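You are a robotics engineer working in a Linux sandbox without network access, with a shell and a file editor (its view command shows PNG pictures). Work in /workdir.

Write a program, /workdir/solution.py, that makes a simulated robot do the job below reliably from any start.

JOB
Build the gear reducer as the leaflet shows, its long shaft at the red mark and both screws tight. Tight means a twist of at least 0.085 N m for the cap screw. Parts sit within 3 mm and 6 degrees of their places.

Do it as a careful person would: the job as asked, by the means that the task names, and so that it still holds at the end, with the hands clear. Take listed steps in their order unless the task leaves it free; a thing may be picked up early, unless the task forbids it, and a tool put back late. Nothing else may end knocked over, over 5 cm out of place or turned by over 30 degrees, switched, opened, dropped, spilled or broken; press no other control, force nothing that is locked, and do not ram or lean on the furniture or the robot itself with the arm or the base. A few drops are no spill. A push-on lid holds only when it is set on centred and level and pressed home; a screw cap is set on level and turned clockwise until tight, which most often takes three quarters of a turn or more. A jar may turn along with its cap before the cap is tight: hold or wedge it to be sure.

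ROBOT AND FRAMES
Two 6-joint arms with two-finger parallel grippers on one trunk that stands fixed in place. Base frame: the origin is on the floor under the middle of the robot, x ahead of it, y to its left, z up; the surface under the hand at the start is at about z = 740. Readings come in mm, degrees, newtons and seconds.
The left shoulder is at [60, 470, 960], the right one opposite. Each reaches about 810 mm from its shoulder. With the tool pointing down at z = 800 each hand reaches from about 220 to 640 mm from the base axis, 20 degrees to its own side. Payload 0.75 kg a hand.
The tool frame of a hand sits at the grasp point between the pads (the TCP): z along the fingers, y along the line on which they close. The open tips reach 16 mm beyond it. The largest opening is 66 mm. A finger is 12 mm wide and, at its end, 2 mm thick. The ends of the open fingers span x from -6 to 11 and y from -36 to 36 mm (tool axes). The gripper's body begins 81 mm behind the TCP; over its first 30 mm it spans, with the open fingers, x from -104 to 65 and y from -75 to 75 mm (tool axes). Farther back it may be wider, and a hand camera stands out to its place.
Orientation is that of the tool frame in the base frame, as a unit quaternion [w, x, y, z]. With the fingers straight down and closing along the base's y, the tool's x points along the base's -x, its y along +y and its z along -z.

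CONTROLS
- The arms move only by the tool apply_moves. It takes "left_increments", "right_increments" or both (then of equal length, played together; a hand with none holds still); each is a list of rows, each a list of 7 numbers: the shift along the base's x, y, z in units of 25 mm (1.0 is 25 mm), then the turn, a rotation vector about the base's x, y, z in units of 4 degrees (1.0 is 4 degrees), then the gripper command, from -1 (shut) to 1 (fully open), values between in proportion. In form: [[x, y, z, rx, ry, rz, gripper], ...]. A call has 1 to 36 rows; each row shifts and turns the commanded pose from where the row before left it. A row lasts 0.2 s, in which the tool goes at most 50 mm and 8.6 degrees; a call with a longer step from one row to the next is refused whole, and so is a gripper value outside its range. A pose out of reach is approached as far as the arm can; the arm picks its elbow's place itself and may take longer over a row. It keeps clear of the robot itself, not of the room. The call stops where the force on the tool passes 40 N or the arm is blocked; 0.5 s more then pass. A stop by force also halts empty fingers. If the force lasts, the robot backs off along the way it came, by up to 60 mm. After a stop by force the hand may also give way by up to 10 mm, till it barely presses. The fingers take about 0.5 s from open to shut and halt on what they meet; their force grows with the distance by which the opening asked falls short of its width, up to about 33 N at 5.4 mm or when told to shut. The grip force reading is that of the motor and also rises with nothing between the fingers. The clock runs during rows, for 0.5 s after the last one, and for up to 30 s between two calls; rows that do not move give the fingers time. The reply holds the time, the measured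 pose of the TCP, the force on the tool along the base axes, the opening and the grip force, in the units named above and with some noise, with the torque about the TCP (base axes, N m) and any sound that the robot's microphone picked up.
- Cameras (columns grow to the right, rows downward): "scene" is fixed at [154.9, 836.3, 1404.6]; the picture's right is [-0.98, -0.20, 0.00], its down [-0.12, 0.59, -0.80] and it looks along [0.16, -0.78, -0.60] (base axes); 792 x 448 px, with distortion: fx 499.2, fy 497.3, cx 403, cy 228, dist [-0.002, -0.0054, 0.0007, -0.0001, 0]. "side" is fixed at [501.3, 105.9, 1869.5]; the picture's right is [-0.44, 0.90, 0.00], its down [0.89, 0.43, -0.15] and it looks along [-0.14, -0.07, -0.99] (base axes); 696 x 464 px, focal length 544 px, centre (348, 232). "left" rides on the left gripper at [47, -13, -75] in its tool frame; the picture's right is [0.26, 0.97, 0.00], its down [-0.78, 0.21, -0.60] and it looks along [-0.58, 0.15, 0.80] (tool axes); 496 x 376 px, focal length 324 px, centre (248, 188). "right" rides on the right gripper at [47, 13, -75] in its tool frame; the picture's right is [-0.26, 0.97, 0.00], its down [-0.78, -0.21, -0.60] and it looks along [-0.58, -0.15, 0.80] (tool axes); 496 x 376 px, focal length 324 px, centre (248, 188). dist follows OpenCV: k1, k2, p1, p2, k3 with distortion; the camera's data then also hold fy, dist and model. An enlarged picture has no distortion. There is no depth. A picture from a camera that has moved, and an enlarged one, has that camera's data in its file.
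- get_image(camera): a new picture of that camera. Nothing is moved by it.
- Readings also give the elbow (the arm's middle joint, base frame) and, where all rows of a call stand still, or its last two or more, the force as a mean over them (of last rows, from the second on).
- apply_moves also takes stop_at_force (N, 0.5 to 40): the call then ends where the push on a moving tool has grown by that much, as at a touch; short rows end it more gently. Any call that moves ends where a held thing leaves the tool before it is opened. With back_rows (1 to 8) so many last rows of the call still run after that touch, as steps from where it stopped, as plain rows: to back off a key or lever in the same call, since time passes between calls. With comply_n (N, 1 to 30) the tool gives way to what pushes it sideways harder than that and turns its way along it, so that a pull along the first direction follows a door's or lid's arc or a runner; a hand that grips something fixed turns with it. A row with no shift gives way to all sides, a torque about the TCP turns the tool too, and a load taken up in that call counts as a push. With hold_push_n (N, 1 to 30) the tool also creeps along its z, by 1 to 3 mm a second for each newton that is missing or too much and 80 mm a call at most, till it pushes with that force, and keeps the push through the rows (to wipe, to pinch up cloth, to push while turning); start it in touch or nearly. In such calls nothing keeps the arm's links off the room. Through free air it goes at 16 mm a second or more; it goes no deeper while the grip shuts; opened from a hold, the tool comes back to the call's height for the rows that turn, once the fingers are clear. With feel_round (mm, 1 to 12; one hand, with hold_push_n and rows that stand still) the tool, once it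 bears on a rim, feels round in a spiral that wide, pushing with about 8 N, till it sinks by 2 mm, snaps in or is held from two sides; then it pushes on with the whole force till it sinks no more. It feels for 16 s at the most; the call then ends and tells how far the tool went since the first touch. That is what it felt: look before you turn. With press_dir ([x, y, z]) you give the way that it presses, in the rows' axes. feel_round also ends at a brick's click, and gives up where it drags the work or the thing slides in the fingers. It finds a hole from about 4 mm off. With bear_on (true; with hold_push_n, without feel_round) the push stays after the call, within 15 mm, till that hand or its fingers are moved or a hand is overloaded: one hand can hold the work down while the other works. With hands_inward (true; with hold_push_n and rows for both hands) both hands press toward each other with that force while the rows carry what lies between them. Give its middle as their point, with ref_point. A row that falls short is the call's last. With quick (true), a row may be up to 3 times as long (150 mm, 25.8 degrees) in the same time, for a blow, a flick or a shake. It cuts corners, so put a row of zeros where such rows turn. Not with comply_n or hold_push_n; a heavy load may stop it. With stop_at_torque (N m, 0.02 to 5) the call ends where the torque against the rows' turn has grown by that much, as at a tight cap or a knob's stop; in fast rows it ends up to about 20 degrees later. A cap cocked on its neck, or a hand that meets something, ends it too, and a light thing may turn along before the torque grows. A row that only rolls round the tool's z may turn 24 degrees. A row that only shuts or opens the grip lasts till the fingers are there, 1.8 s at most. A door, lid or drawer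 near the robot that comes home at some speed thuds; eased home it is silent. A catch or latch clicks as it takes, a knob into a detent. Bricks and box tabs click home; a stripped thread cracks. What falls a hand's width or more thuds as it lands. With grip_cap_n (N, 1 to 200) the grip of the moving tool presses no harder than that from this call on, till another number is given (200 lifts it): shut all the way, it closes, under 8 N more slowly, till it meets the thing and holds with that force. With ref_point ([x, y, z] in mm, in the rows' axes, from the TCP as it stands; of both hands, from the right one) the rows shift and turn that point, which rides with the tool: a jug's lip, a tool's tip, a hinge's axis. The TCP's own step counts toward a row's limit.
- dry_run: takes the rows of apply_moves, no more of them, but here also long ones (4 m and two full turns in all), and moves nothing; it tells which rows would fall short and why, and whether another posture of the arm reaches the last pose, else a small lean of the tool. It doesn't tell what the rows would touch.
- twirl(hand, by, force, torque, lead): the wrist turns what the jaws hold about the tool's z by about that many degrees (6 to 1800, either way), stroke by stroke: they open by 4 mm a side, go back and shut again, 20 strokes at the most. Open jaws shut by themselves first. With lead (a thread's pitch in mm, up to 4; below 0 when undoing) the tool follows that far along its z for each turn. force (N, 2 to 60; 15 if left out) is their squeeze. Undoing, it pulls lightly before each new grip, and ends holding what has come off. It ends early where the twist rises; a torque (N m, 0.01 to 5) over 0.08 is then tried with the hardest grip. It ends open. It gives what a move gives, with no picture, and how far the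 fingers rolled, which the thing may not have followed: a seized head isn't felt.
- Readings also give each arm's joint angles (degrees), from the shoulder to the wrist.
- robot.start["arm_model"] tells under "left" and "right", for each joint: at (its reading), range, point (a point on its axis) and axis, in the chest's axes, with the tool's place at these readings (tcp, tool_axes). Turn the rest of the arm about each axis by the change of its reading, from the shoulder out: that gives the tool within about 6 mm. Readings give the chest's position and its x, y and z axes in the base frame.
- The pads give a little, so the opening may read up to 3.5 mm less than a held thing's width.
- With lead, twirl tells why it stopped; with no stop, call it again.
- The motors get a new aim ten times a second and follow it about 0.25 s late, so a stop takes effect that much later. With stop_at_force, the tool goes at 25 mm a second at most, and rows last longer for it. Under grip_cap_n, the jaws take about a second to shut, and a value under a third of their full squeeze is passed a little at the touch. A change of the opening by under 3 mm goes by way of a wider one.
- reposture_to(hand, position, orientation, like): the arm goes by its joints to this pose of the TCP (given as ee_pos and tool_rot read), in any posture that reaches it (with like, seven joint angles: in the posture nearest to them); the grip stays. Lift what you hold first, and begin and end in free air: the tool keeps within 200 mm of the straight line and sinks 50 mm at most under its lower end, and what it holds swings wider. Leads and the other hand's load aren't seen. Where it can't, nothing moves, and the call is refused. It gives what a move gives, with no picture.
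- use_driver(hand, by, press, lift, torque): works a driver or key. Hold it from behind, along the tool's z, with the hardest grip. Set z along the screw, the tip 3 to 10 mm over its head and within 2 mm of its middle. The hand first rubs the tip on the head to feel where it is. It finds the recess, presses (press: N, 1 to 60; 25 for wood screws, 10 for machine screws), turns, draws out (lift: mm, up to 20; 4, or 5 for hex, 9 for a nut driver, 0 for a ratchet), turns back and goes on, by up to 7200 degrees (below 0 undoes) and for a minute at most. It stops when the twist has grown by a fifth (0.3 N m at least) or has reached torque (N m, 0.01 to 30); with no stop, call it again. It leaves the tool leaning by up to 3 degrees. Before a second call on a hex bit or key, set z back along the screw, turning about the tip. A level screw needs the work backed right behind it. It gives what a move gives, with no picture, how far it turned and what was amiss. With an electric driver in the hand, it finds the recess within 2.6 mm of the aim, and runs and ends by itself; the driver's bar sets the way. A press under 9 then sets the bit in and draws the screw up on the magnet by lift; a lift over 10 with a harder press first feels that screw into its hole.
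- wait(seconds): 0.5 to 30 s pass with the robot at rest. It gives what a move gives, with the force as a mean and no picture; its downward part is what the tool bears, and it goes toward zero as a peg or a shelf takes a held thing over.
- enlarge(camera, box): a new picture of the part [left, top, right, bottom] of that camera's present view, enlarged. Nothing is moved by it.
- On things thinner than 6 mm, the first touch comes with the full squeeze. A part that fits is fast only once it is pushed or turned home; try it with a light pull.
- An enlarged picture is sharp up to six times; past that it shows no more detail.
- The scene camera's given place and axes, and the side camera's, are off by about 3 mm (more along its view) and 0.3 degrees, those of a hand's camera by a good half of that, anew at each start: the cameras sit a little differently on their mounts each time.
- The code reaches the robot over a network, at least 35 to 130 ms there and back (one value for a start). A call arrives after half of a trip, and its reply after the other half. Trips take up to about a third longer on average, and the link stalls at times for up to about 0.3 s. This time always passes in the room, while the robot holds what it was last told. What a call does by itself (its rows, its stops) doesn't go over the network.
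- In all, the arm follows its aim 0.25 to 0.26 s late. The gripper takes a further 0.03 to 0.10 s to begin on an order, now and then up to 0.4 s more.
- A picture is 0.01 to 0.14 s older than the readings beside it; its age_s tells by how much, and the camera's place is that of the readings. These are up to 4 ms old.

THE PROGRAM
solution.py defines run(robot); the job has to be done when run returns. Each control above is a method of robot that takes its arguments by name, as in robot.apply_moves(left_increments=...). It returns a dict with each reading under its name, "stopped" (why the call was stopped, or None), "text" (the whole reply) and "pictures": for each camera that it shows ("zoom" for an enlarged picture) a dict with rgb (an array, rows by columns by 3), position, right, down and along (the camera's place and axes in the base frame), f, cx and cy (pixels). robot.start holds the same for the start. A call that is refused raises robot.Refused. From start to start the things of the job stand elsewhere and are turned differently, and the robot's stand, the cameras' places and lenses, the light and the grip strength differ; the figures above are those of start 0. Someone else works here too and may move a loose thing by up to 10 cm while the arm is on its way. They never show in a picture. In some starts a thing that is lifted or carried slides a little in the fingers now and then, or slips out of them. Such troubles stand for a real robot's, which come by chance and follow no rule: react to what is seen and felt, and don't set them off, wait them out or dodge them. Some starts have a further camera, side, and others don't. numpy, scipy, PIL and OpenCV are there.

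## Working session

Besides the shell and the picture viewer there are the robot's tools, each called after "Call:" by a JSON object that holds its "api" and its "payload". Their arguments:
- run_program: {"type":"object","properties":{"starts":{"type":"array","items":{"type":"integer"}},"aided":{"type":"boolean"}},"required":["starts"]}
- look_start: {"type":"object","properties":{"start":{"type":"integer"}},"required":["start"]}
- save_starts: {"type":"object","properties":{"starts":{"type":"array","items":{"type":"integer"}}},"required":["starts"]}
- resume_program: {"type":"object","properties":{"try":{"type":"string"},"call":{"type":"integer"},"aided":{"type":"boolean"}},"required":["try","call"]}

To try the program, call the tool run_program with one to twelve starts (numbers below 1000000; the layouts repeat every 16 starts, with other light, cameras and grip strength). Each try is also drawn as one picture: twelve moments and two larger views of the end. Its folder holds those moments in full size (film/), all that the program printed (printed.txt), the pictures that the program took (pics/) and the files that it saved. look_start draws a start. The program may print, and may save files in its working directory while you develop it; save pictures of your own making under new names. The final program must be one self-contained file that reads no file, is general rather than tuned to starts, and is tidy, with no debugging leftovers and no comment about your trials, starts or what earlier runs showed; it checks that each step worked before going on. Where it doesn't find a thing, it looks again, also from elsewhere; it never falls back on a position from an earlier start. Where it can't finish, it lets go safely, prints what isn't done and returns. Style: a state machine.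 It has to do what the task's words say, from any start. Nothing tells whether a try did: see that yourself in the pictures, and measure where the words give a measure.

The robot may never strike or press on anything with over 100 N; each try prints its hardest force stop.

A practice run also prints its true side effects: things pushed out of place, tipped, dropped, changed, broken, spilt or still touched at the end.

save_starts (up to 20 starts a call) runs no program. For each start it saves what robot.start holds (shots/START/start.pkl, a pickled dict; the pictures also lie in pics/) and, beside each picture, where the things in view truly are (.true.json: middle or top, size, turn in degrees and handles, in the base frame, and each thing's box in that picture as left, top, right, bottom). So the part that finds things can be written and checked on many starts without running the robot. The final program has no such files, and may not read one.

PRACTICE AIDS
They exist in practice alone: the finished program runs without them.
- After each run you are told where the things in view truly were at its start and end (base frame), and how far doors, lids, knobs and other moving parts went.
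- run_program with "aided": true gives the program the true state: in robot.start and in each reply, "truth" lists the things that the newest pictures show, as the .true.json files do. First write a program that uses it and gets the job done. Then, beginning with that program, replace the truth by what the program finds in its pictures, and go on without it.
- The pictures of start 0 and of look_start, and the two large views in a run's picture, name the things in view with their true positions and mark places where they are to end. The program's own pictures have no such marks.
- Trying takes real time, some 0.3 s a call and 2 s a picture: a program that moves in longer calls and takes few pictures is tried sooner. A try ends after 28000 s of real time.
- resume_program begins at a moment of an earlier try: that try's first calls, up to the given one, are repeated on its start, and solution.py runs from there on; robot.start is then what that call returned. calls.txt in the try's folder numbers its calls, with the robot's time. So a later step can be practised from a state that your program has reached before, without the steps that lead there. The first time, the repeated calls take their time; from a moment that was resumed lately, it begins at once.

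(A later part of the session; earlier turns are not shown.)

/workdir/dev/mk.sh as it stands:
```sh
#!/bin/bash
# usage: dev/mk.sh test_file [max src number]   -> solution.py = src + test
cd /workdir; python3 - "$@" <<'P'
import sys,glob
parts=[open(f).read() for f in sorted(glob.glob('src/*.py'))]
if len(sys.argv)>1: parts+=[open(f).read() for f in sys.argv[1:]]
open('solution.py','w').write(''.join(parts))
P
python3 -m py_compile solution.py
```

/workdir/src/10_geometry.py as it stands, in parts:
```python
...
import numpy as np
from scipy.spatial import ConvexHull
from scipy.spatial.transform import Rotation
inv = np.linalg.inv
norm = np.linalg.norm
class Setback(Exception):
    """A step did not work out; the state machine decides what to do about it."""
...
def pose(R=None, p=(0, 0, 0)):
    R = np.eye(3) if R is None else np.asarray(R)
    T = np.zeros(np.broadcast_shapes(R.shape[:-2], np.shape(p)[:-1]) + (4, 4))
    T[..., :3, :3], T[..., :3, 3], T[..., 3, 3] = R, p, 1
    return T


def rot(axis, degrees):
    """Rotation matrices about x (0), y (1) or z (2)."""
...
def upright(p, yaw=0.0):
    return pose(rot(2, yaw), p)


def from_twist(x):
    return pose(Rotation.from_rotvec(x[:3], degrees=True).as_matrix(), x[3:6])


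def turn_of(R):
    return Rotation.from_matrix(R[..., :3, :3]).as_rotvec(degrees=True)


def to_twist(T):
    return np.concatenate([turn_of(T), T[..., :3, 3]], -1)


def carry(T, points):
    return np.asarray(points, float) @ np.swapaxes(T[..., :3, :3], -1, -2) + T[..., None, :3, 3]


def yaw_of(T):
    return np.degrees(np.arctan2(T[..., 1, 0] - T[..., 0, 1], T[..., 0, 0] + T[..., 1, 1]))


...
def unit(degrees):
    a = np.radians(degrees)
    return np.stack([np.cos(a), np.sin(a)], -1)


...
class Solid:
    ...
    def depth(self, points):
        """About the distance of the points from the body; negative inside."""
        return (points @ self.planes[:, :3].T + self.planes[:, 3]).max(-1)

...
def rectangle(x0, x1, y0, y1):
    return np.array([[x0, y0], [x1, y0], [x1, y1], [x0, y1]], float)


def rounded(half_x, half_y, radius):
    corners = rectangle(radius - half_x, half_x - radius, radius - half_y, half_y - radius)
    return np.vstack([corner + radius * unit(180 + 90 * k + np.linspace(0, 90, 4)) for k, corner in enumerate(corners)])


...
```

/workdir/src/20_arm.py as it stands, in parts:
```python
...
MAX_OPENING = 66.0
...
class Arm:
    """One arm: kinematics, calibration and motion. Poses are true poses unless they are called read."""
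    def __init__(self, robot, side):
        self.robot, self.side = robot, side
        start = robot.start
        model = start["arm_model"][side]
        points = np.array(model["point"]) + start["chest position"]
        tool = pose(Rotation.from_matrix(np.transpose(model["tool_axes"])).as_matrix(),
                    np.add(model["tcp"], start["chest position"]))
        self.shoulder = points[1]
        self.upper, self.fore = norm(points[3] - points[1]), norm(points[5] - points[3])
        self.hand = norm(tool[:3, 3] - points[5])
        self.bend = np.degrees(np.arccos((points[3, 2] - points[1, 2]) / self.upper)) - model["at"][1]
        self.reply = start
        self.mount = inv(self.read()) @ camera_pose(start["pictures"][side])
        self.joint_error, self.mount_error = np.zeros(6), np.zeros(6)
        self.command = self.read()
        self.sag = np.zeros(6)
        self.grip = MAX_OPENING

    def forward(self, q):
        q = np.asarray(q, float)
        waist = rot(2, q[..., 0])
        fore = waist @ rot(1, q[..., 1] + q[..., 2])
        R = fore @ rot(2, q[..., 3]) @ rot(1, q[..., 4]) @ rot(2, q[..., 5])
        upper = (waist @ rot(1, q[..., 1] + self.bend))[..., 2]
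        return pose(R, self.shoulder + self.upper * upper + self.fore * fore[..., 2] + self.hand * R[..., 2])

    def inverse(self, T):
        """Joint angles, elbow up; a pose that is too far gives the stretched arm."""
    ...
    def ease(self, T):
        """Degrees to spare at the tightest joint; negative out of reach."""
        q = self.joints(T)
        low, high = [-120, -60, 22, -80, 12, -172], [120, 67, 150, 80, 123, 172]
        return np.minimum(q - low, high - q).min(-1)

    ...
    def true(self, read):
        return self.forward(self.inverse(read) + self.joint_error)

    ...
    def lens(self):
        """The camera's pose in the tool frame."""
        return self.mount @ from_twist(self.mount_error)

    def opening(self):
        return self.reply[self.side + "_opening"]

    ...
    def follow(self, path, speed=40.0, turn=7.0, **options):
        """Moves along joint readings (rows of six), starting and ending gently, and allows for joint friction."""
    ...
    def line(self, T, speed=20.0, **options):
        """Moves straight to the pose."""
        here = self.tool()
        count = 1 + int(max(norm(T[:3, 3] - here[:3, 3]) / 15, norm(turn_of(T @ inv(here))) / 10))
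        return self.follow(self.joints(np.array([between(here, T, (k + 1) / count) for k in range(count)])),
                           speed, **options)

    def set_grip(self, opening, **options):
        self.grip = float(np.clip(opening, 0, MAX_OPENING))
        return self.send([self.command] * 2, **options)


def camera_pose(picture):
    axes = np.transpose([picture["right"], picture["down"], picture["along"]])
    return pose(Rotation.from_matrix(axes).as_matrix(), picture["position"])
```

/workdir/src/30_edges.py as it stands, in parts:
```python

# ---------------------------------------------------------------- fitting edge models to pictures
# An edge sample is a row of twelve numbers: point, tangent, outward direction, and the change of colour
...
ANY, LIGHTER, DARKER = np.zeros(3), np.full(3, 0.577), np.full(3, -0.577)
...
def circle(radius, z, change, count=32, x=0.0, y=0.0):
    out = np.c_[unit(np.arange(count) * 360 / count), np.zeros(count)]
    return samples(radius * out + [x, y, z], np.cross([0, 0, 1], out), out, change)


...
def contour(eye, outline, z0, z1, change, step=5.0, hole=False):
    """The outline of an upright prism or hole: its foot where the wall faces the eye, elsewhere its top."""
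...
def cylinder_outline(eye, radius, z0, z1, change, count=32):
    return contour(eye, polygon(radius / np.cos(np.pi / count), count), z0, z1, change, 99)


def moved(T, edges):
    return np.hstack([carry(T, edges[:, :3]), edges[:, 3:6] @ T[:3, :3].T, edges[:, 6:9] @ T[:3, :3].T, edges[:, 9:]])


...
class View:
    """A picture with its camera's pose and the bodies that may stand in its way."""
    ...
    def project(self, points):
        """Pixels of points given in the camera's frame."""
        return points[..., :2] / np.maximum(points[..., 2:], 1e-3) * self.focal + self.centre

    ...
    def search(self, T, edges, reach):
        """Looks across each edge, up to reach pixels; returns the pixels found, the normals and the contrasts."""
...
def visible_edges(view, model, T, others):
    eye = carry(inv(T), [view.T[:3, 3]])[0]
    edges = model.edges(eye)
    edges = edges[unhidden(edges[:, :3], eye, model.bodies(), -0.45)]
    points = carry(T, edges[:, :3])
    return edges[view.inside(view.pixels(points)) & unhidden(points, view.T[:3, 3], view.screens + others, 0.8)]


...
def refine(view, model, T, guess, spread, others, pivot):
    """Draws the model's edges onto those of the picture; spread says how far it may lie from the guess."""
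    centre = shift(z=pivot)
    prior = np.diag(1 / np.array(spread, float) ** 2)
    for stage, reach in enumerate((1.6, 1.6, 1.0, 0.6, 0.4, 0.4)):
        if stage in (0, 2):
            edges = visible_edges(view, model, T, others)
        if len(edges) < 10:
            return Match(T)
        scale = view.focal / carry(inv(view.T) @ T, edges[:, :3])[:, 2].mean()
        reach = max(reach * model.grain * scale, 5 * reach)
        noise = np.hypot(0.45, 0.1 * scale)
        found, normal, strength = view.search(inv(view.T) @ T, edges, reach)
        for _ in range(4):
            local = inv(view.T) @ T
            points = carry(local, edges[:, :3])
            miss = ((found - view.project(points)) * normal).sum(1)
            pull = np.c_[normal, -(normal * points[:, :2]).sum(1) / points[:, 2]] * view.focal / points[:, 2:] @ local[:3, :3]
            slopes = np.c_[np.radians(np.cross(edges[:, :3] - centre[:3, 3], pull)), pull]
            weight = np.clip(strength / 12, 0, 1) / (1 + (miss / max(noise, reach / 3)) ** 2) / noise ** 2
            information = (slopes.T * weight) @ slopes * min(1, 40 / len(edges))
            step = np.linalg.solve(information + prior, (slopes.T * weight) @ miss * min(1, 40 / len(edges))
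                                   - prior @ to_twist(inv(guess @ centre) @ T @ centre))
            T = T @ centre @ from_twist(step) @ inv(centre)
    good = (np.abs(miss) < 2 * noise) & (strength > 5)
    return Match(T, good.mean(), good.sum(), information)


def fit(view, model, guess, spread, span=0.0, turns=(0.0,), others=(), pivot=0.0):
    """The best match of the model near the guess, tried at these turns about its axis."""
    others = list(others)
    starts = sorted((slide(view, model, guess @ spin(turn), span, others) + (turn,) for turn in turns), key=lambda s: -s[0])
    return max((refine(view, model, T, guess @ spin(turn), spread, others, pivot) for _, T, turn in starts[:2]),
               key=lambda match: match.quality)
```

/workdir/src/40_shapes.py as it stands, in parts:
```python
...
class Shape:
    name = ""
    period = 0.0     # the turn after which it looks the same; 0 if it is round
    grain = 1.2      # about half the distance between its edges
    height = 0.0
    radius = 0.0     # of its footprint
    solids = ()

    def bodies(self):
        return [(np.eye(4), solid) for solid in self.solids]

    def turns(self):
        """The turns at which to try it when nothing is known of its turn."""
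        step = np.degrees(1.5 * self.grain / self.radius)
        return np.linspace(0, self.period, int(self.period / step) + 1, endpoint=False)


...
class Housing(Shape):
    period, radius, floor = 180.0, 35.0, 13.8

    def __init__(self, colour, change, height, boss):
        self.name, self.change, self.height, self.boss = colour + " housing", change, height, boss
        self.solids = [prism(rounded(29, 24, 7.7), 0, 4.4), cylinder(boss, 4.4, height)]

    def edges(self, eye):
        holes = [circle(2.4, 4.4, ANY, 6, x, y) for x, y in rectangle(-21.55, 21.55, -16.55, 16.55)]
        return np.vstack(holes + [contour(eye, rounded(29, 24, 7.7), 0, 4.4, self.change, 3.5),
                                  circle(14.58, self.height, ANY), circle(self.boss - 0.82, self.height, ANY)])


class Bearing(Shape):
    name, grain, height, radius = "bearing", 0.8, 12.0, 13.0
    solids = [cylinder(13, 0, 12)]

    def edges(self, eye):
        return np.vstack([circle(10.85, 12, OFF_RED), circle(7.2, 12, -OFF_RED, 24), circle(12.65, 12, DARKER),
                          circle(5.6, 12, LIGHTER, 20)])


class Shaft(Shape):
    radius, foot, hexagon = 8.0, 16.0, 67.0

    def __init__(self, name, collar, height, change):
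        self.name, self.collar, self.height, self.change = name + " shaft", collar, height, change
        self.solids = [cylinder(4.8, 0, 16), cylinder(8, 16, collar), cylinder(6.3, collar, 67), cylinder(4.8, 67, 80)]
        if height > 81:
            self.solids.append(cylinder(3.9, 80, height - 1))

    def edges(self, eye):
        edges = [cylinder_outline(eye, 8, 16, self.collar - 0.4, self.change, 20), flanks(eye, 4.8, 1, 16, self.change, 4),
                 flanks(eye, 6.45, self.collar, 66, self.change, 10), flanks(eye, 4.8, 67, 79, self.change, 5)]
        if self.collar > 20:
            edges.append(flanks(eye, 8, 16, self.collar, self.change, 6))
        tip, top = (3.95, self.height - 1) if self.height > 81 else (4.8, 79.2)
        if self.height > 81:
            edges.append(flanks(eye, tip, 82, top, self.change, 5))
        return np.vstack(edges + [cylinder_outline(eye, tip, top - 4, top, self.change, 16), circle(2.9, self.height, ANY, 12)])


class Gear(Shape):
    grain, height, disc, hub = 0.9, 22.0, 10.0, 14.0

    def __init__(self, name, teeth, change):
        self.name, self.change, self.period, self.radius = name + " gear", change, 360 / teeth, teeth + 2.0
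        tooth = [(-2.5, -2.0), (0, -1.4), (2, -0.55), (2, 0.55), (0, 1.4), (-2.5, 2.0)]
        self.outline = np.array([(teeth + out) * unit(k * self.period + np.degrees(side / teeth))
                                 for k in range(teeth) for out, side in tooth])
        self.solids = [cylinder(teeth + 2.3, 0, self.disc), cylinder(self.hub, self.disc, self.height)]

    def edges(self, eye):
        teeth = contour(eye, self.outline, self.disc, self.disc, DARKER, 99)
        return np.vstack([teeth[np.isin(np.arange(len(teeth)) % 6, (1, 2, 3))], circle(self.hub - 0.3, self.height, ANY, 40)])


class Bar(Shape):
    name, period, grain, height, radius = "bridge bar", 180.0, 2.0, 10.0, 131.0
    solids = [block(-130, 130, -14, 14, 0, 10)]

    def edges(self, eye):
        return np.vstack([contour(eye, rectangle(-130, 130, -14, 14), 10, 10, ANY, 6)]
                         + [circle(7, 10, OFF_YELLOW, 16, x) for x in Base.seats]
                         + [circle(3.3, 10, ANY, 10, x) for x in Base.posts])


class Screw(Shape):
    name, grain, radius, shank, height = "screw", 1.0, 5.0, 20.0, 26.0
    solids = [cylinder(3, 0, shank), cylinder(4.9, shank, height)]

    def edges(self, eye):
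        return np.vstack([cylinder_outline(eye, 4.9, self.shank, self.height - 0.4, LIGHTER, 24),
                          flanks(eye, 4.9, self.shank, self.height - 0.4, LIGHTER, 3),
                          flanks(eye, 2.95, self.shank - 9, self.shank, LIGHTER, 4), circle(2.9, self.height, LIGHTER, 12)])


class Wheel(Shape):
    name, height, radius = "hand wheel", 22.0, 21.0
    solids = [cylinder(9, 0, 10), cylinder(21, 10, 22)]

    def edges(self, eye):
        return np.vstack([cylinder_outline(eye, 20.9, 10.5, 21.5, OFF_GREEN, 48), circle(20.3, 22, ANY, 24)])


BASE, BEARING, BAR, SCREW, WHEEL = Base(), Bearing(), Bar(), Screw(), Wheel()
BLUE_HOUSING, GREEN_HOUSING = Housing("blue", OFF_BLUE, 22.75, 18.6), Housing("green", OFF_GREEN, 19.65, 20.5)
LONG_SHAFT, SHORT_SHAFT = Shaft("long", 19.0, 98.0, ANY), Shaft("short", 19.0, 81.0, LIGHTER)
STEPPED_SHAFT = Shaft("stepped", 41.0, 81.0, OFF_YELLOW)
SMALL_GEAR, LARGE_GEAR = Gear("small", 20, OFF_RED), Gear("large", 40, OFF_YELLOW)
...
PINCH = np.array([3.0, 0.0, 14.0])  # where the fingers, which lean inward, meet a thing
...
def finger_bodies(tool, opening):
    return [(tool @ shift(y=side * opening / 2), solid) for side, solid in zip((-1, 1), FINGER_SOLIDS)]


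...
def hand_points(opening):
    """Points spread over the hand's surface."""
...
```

View /tmp/a.png

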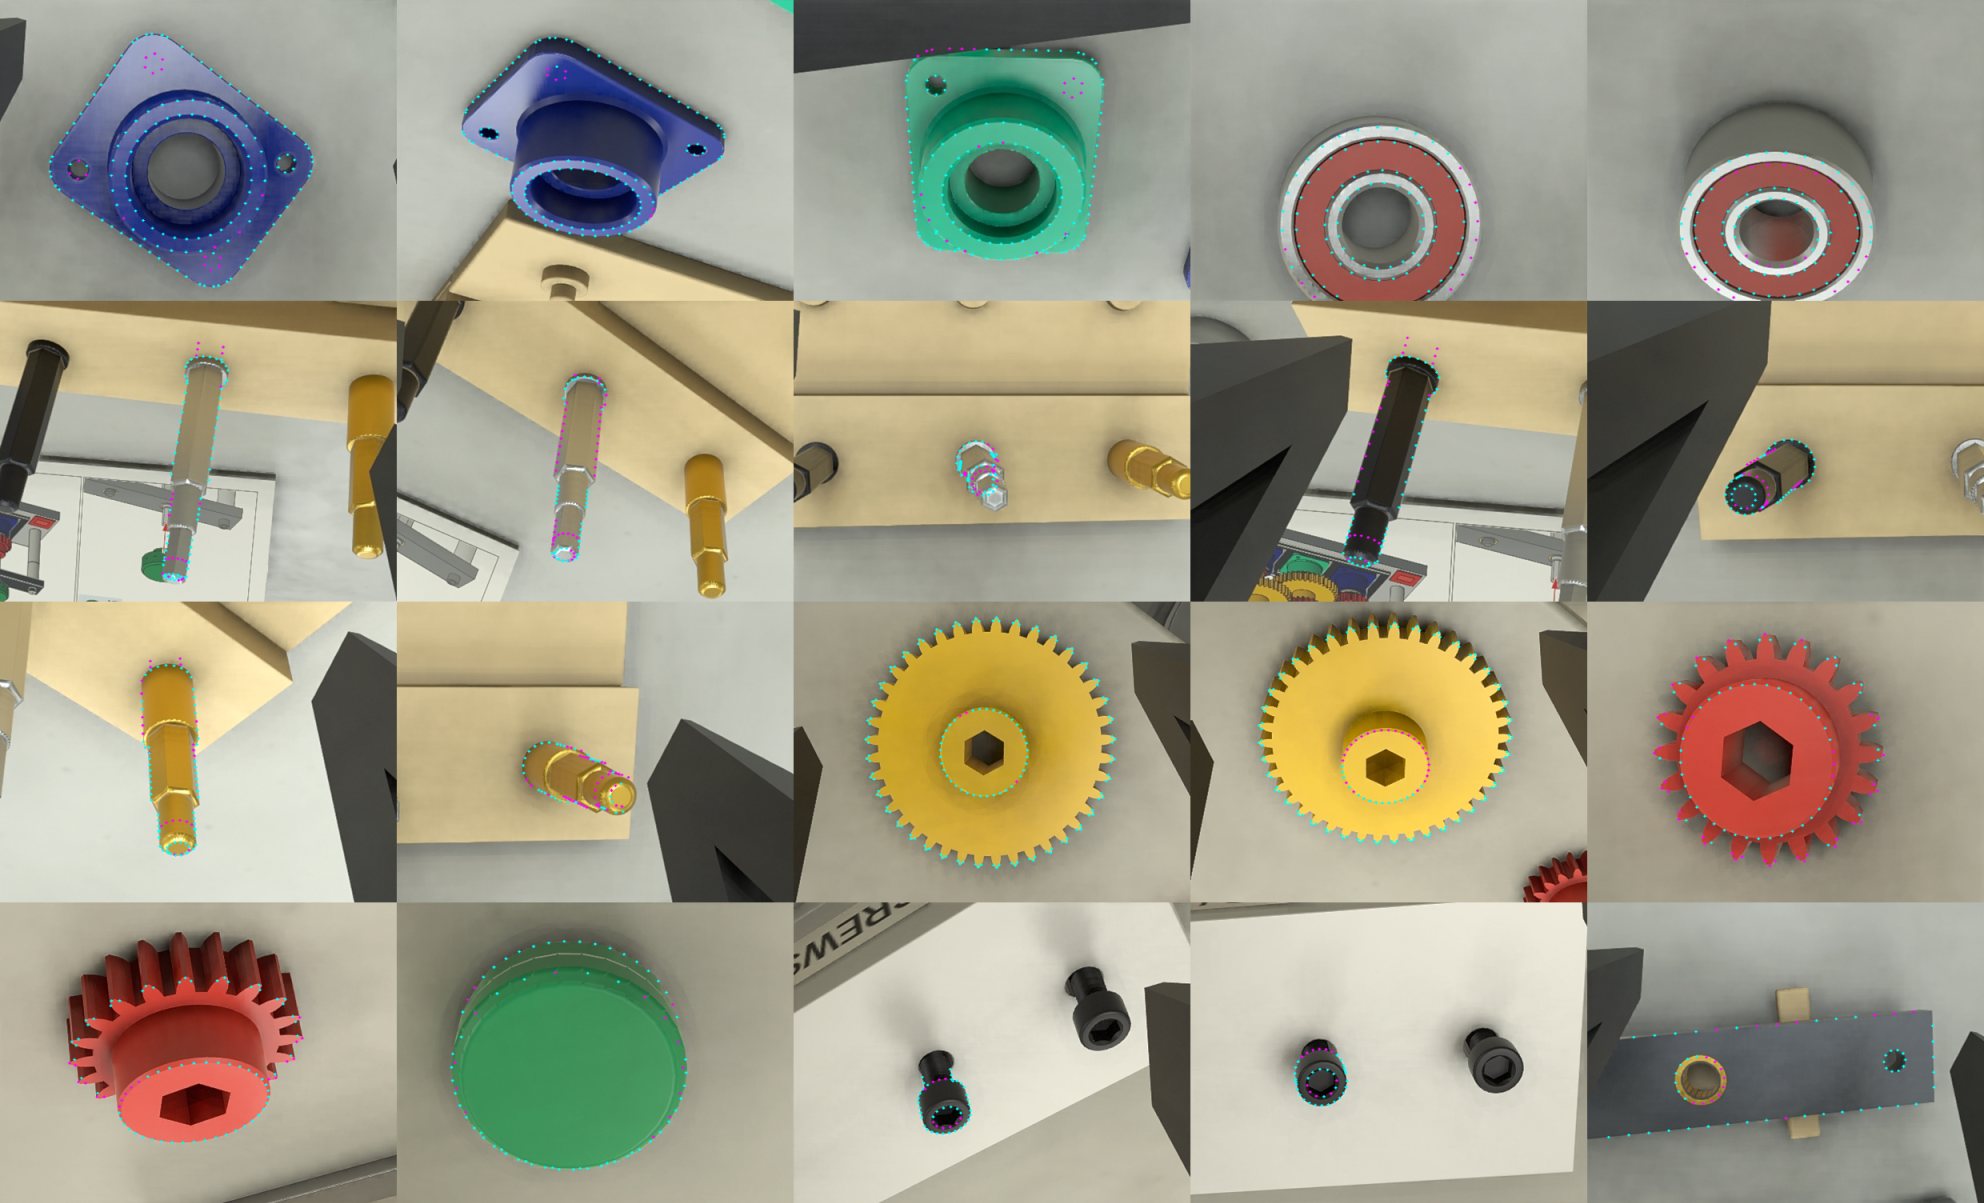

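```bash
cd /workdir; python3 - <<'E'
s=open('src/30_edges.py').read()
s=s.replace('''def moved(T, edges):''','''def far_arc(eye, radius, z, change, count):
    edges = circle(radius, z, change, 2 * count)
    return edges[((eye - edges[:, :3]) * edges[:, 6:9]).sum(1) < 0]


def moved(T, edges):''')
s=s.replace('''    prior = np.diag(1 / np.array(spread, float) ** 2)
''','''    prior = np.diag(1 / np.where([1, 1, model.period, 1, 1, 1], spread, 0.01) ** 2)
''')
open('src/30_edges.py','w').write(s)
s=open('src/40_shapes.py').read()
s=s.replace('''        holes = [circle(2.4, 4.4, ANY, 6, x, y) for x, y in rectangle(-21.55, 21.55, -16.55, 16.55)]
        return np.vstack(holes + [contour(eye, rounded(29, 24, 7.7), 0, 4.4, self.change, 3.5),
                                  circle(14.58, self.height, ANY), circle(self.boss - 0.82, self.height, ANY)])''','''        return np.vstack([contour(eye, rounded(29, 24, 7.7), 0, 4.4, self.change, 3.5),
                          circle(14.58, self.height, ANY), circle(self.boss - 0.82, self.height, ANY)])''')
s=s.replace("cylinder_outline(eye, tip, top - 4, top, self.change, 16)","far_arc(eye, tip, top, self.change, 8)")
s=s.replace('''    solids = ()

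''','''    solids = ()
    width = 0.0      # between the fingers
    pinch = 0.0      # the height at which it is gripped
    entry = 0.0      # how far it still has to go down when it first meets its seat

''',1)
s=s.replace('''    period, radius, floor = 180.0, 35.0, 13.8
''','''    period, radius, pinch, entry = 180.0, 35.0, 12.5, 4.0
''').replace('''height, boss
        self.solids''','''height, boss
        self.width = 2 * boss
        self.solids''')
s=s.replace('''    name, grain, height, radius = "bearing", 0.8, 12.0, 13.0
''','''    name, grain, height, radius, width, pinch = "bearing", 0.8, 12.0, 13.0, 26.0, 8.5
''')
s=s.replace("    radius, foot, hexagon = 8.0, 16.0, 67.0\n","    radius, width, pinch = 8.0, 12.0, 53.0\n")
s=s.replace("    grain, height, disc, hub = 0.9, 22.0, 10.0, 14.0\n","    grain, height, disc, hub, width, pinch = 0.9, 22.0, 10.0, 14.0, 28.0, 16.5\n")
s=s.replace('''    name, period, grain, height, radius = "bridge bar", 180.0, 2.0, 10.0, 131.0
''','''    name, period, grain, height, radius, width, pinch = "bridge bar", 180.0, 2.0, 10.0, 131.0, 28.0, 3.5
''')
s=s.replace('''    name, grain, radius, shank, height = "screw", 1.0, 5.0, 20.0, 26.0
''','''    name, grain, radius, shank, height, width, pinch = "screw", 1.0, 5.0, 20.0, 26.0, 10.0, 22.5
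''')
s=s.replace('''    name, height, radius = "hand wheel", 22.0, 21.0
''','''    name, height, radius, width, pinch = "hand wheel", 22.0, 21.0, 42.0, 14.5
''')
s=s.replace('''BASE, BEARING, BAR''','''class Fixture(Shape):
    """Something that only has to be kept clear of."""

    def __init__(self, name, radius, solids):
        self.name, self.radius, self.solids = name, radius, solids


class Assembly(Base):
    """The base with the things that sit on it; their poses count from the base."""
    grain = 1.5

    def __init__(self):
        self.things = []

    def bodies(self):
        return super().bodies() + [body for thing in self.things for body in thing.bodies()]

    def edges(self, eye):
        return np.vstack([super().edges(eye)] + [moved(thing.pose, thing.shape.edges(carry(inv(thing.pose), [eye])[0]))
                                                 for thing in self.things])


class Thing:
    def __init__(self, shape, T):
        self.shape, self.pose = shape, T

    def bodies(self):
        return [(self.pose @ T, solid) for T, solid in self.shape.bodies()]


BASE, BEARING, BAR''')
open('src/40_shapes.py','w').write(s)

s=open('src/20_arm.py').read()
s=s.replace('''        self.grip = MAX_OPENING

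''','''        self.grip = MAX_OPENING
        self.load, self.in_hand = None, None  # the thing that it holds, and its pose in the tool frame

''',1)
s=s.replace('''    def set_grip(self''','''    def settle(self, T, tolerance=1.0, tries=3):
        """Moves to the pose and makes up for what the soft joints leave over."""
        for _ in range(tries):
            miss = to_twist(inv(T) @ self.tool())
            if norm(miss[3:]) < tolerance and norm(miss[:3]) < max(tolerance, 0.8):
                return
            if self.line(T):
                raise Setback("the %s hand was stopped on its way" % self.side)

    def set_grip(self''')
open('src/20_arm.py','w').write(s)
E
cat > src/50_bench.py <<'E'


# ---------------------------------------------------------------- what is known of the bench, and moving over it

DOWN = np.diag([-1.0, 1.0, -1.0])
TABLE = 740.0  # about; the calibration finds it
LOOSELY = (6, 6, 90, 60, 60, 40)  # how far a fit may turn (degrees) and shift (mm) from its guess
STANDING = (0.5, 0.5, 90, 20, 20, 1.0)
MOUNT_SPREAD = np.array([2.5] * 6 + [0.2] * 3 + [1.5] * 3)  # of the joints' zeros and of a hand camera's seat


def hand_pose(point, heading, pitch, lean=0.0):
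    """The tool with its pinch at the point, its camera looking toward heading and its fingers pitched that way."""
    R = rot(2, heading) @ rot(0, lean) @ rot(1, -np.asarray(pitch)) @ DOWN
    return pose(R, point - R @ PINCH)


def grid(*axes):
    return [axis.ravel() for axis in np.meshgrid(*axes, indexing="ij")]


class Bench:
    def __init__(self, robot):
        self.robot = robot
        self.arms = [Arm(robot, "left"), Arm(robot, "right")]
        self.table = TABLE
        self.reducer = None
        self.things = []  # all that is known to stand on the table, the reducer included
        self.sightings = []

    def bodies(self, without=()):
        return [body for thing in self.things if thing not in without for body in thing.bodies()]

    def bearing_of(self, arm, point):
        return np.degrees(np.arctan2(point[1] - arm.shoulder[1], point[0] - arm.shoulder[0]))

    # ---- looking

    def look(self, arm, points=None):
        """A picture from the arm's camera, enlarged round the points if there are any."""
        if points is None:
            picture = self.robot.get_image(camera=arm.side)["pictures"][arm.side]
        else:
            whole = View(self.robot.start["pictures"][arm.side], arm.tool() @ arm.lens())
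            pixels = np.clip(whole.pixels(points), 0, whole.size)
            half = whole.size * np.clip(((pixels.max(0) - pixels.min(0)) / whole.size).max(), 1 / 6, 1) / 2
            middle = np.clip((pixels.max(0) + pixels.min(0)) / 2, half, whole.size - half)
            box = np.r_[middle - half, middle + half].round(1).tolist()
            picture = self.robot.enlarge(camera=arm.side, box=box)["pictures"]["zoom"]
        read = camera_pose(picture) @ inv(arm.mount)
        tool = arm.true(read)
        view = View(picture, tool @ arm.lens(), finger_bodies(tool, arm.opening()))
        view.tool, view.joints = tool, arm.inverse(read)
        return view

    def outline(self, thing, margin):
        corners = np.vstack([carry(T, solid.corners) for T, solid in thing.bodies()])
        return np.vstack([corners + step for step in np.c_[margin * unit([0, 90, 180, 270]), np.zeros(4)]])

    def note_sighting(self, arm, view, match, level=None):
        """Keeps a match for the calibration: of the base where it stood at first, or of anything at a known level."""
        slack = [0.12, 0.12, 0.12, 0.6, 0.6, 0.6] if level is None else [0.15, 0.15, 99, 999, 999, 0.6]
        covariance = inv(match.information + 1e-4 * np.eye(6)) + np.diag(slack) ** 2
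        self.sightings.append((self.arms.index(arm), view.joints, inv(view.T) @ match.pose,
                               inv(np.linalg.cholesky(covariance)), np.nan if level is None else level))

    def calibrate(self):
        """Finds the joints' zeros, the cameras' seats and the table's height from all sightings; gives the base's pose."""
        sides, joints, seen, weights, levels = (np.array(column) for column in zip(*self.sightings))
        fixed = np.isnan(levels)

        def places(x):
            found = np.zeros_like(seen)
            for k, arm in enumerate(self.arms):
                errors, own = x[12 * k:12 * k + 12], sides == k
                found[own] = arm.forward(joints[own] + errors[:6]) @ arm.mount @ from_twist(errors[6:]) @ seen[own]
            return found

        def misses(x):
            found = places(x)
            ought = upright(np.c_[found[:, :2, 3], x[26] + levels], yaw_of(found))
            ought[fixed] = upright(x[24:27], x[27])
            return np.r_[x[:24] / np.tile(MOUNT_SPREAD, 2), (x[26] - TABLE) / 2,
                         (weights @ to_twist(inv(ought) @ found)[..., None]).ravel()]

        x = np.concatenate([np.r_[arm.joint_error, arm.mount_error] for arm in self.arms])
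        first = places(x)[0]
        result = least_squares(misses, np.r_[x, first[:2, 3], self.table, yaw_of(first)], loss="soft_l1", f_scale=2.0)
        for k, arm in enumerate(self.arms):
            arm.joint_error, arm.mount_error = result.x[12 * k:12 * k + 6], result.x[12 * k + 6:12 * k + 12]
        self.table = result.x[26]
        say("calibrated", len(sides), result.x[:12], result.x[12:24], result.x[24:], np.sqrt(np.mean(result.fun[25:] ** 2)))  #dev
        return upright(result.x[24:27], result.x[27])

    # ---- moving

    def clearance(self, tools, points, without=(), limit=40.0):
        """For each tool pose, how near the points (tool frame) come to the table or to a thing."""
        world = carry(tools, points)
        nearest = np.minimum(world[..., 2] - self.table, limit)
        for T, solid in self.bodies(without):
            corners = carry(T, solid.corners)
            near = ((world > corners.min(0) - limit) & (world < corners.max(0) + limit)).all(-1)
            nearest[near] = np.minimum(nearest[near], solid.depth(carry(inv(T), world[near])))
        return nearest.min(-1)

    def moving_points(self, arm):
        points = hand_points(max(arm.opening(), arm.grip))
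        if arm.load:
            points = np.vstack([points] + [carry(arm.in_hand, solid.corners * [k, 1, 1])
                                           for solid in arm.load.shape.solids for k in np.linspace(0, 1, 8)])
        return points

    def travel(self, arm, goal):
        """Takes the tool to the goal, in an arch as high as it takes to pass over the things."""
        start, end = arm.joints(arm.tool()), arm.joints(goal)
        share = np.linspace(0, 1, 25)[:, None]
        level = arm.forward(start + (end - start) * share + arm.joint_error)
        points = self.moving_points(arm)
        ends = self.clearance(level[[0, -1]], points)
        along = np.r_[0, np.cumsum(norm(np.diff(level[:, :3, 3], axis=0), axis=1))]
        wanted = np.minimum(25, np.minimum(ends[0] - 1 + along / 3, ends[1] - 1 + (along[-1] - along) / 3))
        options = []
        for top in self.table + np.arange(0, 300, 25):
            tools = level.copy()
            tools[:, 2, 3] = np.maximum(tools[:, 2, 3], top)
            path = arm.joints(tools)
            path[:, 2] = np.maximum(path[:, 2], min(start[2], end[2], 24))
            spare = (self.clearance(arm.forward(path + arm.joint_error), points) - wanted).min()
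            options.append((min(spare, 0), -top, path))
            if spare >= 0:
                break
        path = max(options, key=lambda option: option[:2])[2]
        rise, fall = (np.linspace(a, b, 5) for a, b in ((start, path[0]), (path[-1], end)))
        stopped = arm.follow(np.vstack([rise[1:], path[1:], fall[1:]]), 25.0 if arm.load else 35.0)
        say("travel", arm.side, goal[:3, 3], max(o[:2] for o in options), to_twist(inv(goal) @ arm.tool()), stopped or "")  #dev
        if stopped:
            raise Setback("the %s hand was stopped on its way" % arm.side)

    def park(self, arm):
        """Takes the arm out to its own side, high over the table."""
        goal = hand_pose(np.r_[arm.shoulder[0] + 300, arm.shoulder[1] * 1.1, self.table + 240], 0, 0)
        if norm(arm.tool()[:3, 3] - goal[:3, 3]) > 40:
            self.travel(arm, goal)

    def make_way_for(self, arm):
        for other in self.arms:
            if other is not arm:
                self.park(other)

    def viewpoints(self, arm, point, distances, pitches, turns, leans=(0,), room=30.0):
        """The tool poses, of those asked for, from which the camera sees the point over the fingers and the hand is free."""
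        distance, pitch, turn, lean = grid(distances, pitches, turns, leans)
        tools = hand_pose(np.zeros(3), self.bearing_of(arm, point) + turn, pitch, lean)
        sight = arm.mount[:3, 3] + (arm.mount[:3, :3] @ [0, -0.25, 0.97]) * distance[:, None]
        tools[:, :3, 3] = point - (tools[:, :3, :3] @ sight[..., None])[..., 0]
        tools = tools[arm.ease(tools) > 5]
        return tools[self.clearance(tools, self.moving_points(arm), limit=room + 1) > room]
E
sed -i 's/^from scipy.spatial import ConvexHull/from scipy.optimize import least_squares\nfrom scipy.spatial import ConvexHull/' src/10_geometry.py
cat > src/15_dev.py <<'E'
#devblock
import pickle, time
np.set_printoptions(suppress=True, precision=2, linewidth=190)
SHOTS = [0]
def say(*a):
    print(*[round(float(x), 2) if isinstance(x, (float, np.floating)) else tuple(round(float(y), 1) for y in x) if isinstance(x, tuple) else x for x in a])
def show(tag, v, *items):
    im = (255 * (v.rgb / 255) ** .8).astype(np.uint8).copy()
    for model, T, others in items:
        E = visible_edges(v, model, T, list(others))
        if len(E) == 0: continue
        L = inv(v.T) @ T; scale = v.focal / carry(L, E[:, :3])[:, 2].mean(); noise = np.hypot(.45, .1 * scale)
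        f, n, c = v.search(L, E, max(2, .4 * model.grain * scale)); U = v.project(carry(L, E[:, :3])); good = (abs(((f - U) * n).sum(1)) < 2 * noise) & (c > 5)
        for u, g in zip(U, good): cv2.circle(im, tuple(int(k) for k in np.round(u * 8)), 8, (0, 255, 255) if g else (255, 0, 255), -1, cv2.LINE_AA, 3)
    SHOTS[0] += 1
    cv2.putText(im, "%d %s" % (SHOTS[0], tag), (4, 368), 0, .55, (255, 255, 0), 2)
    cv2.imwrite("o%03d.jpg" % SHOTS[0], im[:, :, ::-1], [1, 88])
    return "[o%d]" % SHOTS[0]
#enddev
E
cat > dev/test_calib.py <<'E'

def truth_things(robot,bench):
    names={'ball bearing':BEARING,'long shaft':LONG_SHAFT,'short shaft':SHORT_SHAFT,'stepped shaft':STEPPED_SHAFT,'small gear':SMALL_GEAR,'large gear':LARGE_GEAR,'bridge bar':BAR,'hand wheel':WHEEL}
    T=robot.start['truth'];T=T['things'] if isinstance(T,dict) else T
    for t in T:
        s=Assembly() if t['name']=='reducer base' else names.get(t['name']) or (BLUE_HOUSING if t['size'][2]>21 else GREEN_HOUSING)
        th=Thing(s,upright([*t['centre'][:2],t['foot_top_z'][0]],t['yaw']));bench.things.append(th)
        if t['name']=='reducer base': bench.reducer=th
def spread_out(arm,tools,count):
    q=arm.joints(tools)*[2,2,2,1,1,.6];chosen=[int(np.argmax(tools[:,2,3]))]
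    while len(chosen)<min(count,len(q)):
        chosen.append(int(np.argmax(np.min(norm(q[:,None]-q[chosen],axis=2),axis=1))))
    order=[chosen.pop(0)]
    while chosen:
        k=min(chosen,key=lambda k:norm(q[k]-q[order[-1]]));chosen.remove(k);order.append(k)
    return tools[order]
def calibrate_all(b,count=7):
    for arm in b.arms: b.park(arm)
    for arm in b.arms:
        b.make_way_for(arm)
        tools=b.viewpoints(arm,b.reducer.pose[:3,3]+[0,0,30],(250,320,400),(-10,5,20,35),(-40,-20,0,20,40),(-15,0,15),40)
        tools=tools[tools[:,2,3]>b.table+170];say(len(tools))
        for k,T in enumerate(spread_out(arm,tools,count)):
            b.travel(arm,T)
            v=b.look(arm,b.outline(b.reducer,40 if k==0 else 10))
            m=fit(v,BASE,b.reducer.pose,LOOSELY,60 if k==0 else 20,(-6,-3,0,3,6) if k==0 else (0,))
            for _ in range(2): m=fit(v,BASE,m.pose,LOOSELY)
            say(m.quality,m.count,to_twist(inv(b.reducer.pose)@m.pose),show('base',v,(BASE,m.pose,())))
            if m.quality>.5: b.note_sighting(arm,v,m);b.reducer.pose=b.calibrate()
def run(robot):
    b=Bench(robot);truth_things(robot,b);true=[(t.shape.name,t.pose.copy()) for t in b.things]
    calibrate_all(b)
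    log=[]
    for arm in b.arms[::-1]:
        b.make_way_for(arm)
        for t,(n,T0) in zip(b.things,true):
            if t.shape not in(BLUE_HOUSING,GREEN_HOUSING,LARGE_GEAR,SMALL_GEAR) or norm(t.pose[:2,3]-arm.shoulder[:2])>640: continue
            tools=b.viewpoints(arm,t.pose[:3,3],(160,220),(0,10,25),(-20,0,20))
            if not len(tools): continue
            for T in (tools[0],tools[-1]):
                b.travel(arm,T);v=b.look(arm,b.outline(t,14));m=fit(v,t.shape,T0,LOOSELY,14)
                say(n,m.quality,m.count,m.pose[:3,3]-T0[:3,3],turn_of(m.pose@inv(T0)),show(n,v,(t.shape,m.pose,())))
                log.append((b.arms.index(arm),v.joints,inv(v.T)@m.pose,m.information,T0,m.quality))
    pickle.dump(dict(s=b.sightings,log=log,base=[T for n,T in true if n=='base'][0],mounts=[a.mount for a in b.arms]),open('log.pkl','wb'))
E
dev/mk.sh dev/test_calib.py
```

```text
(no output)
```

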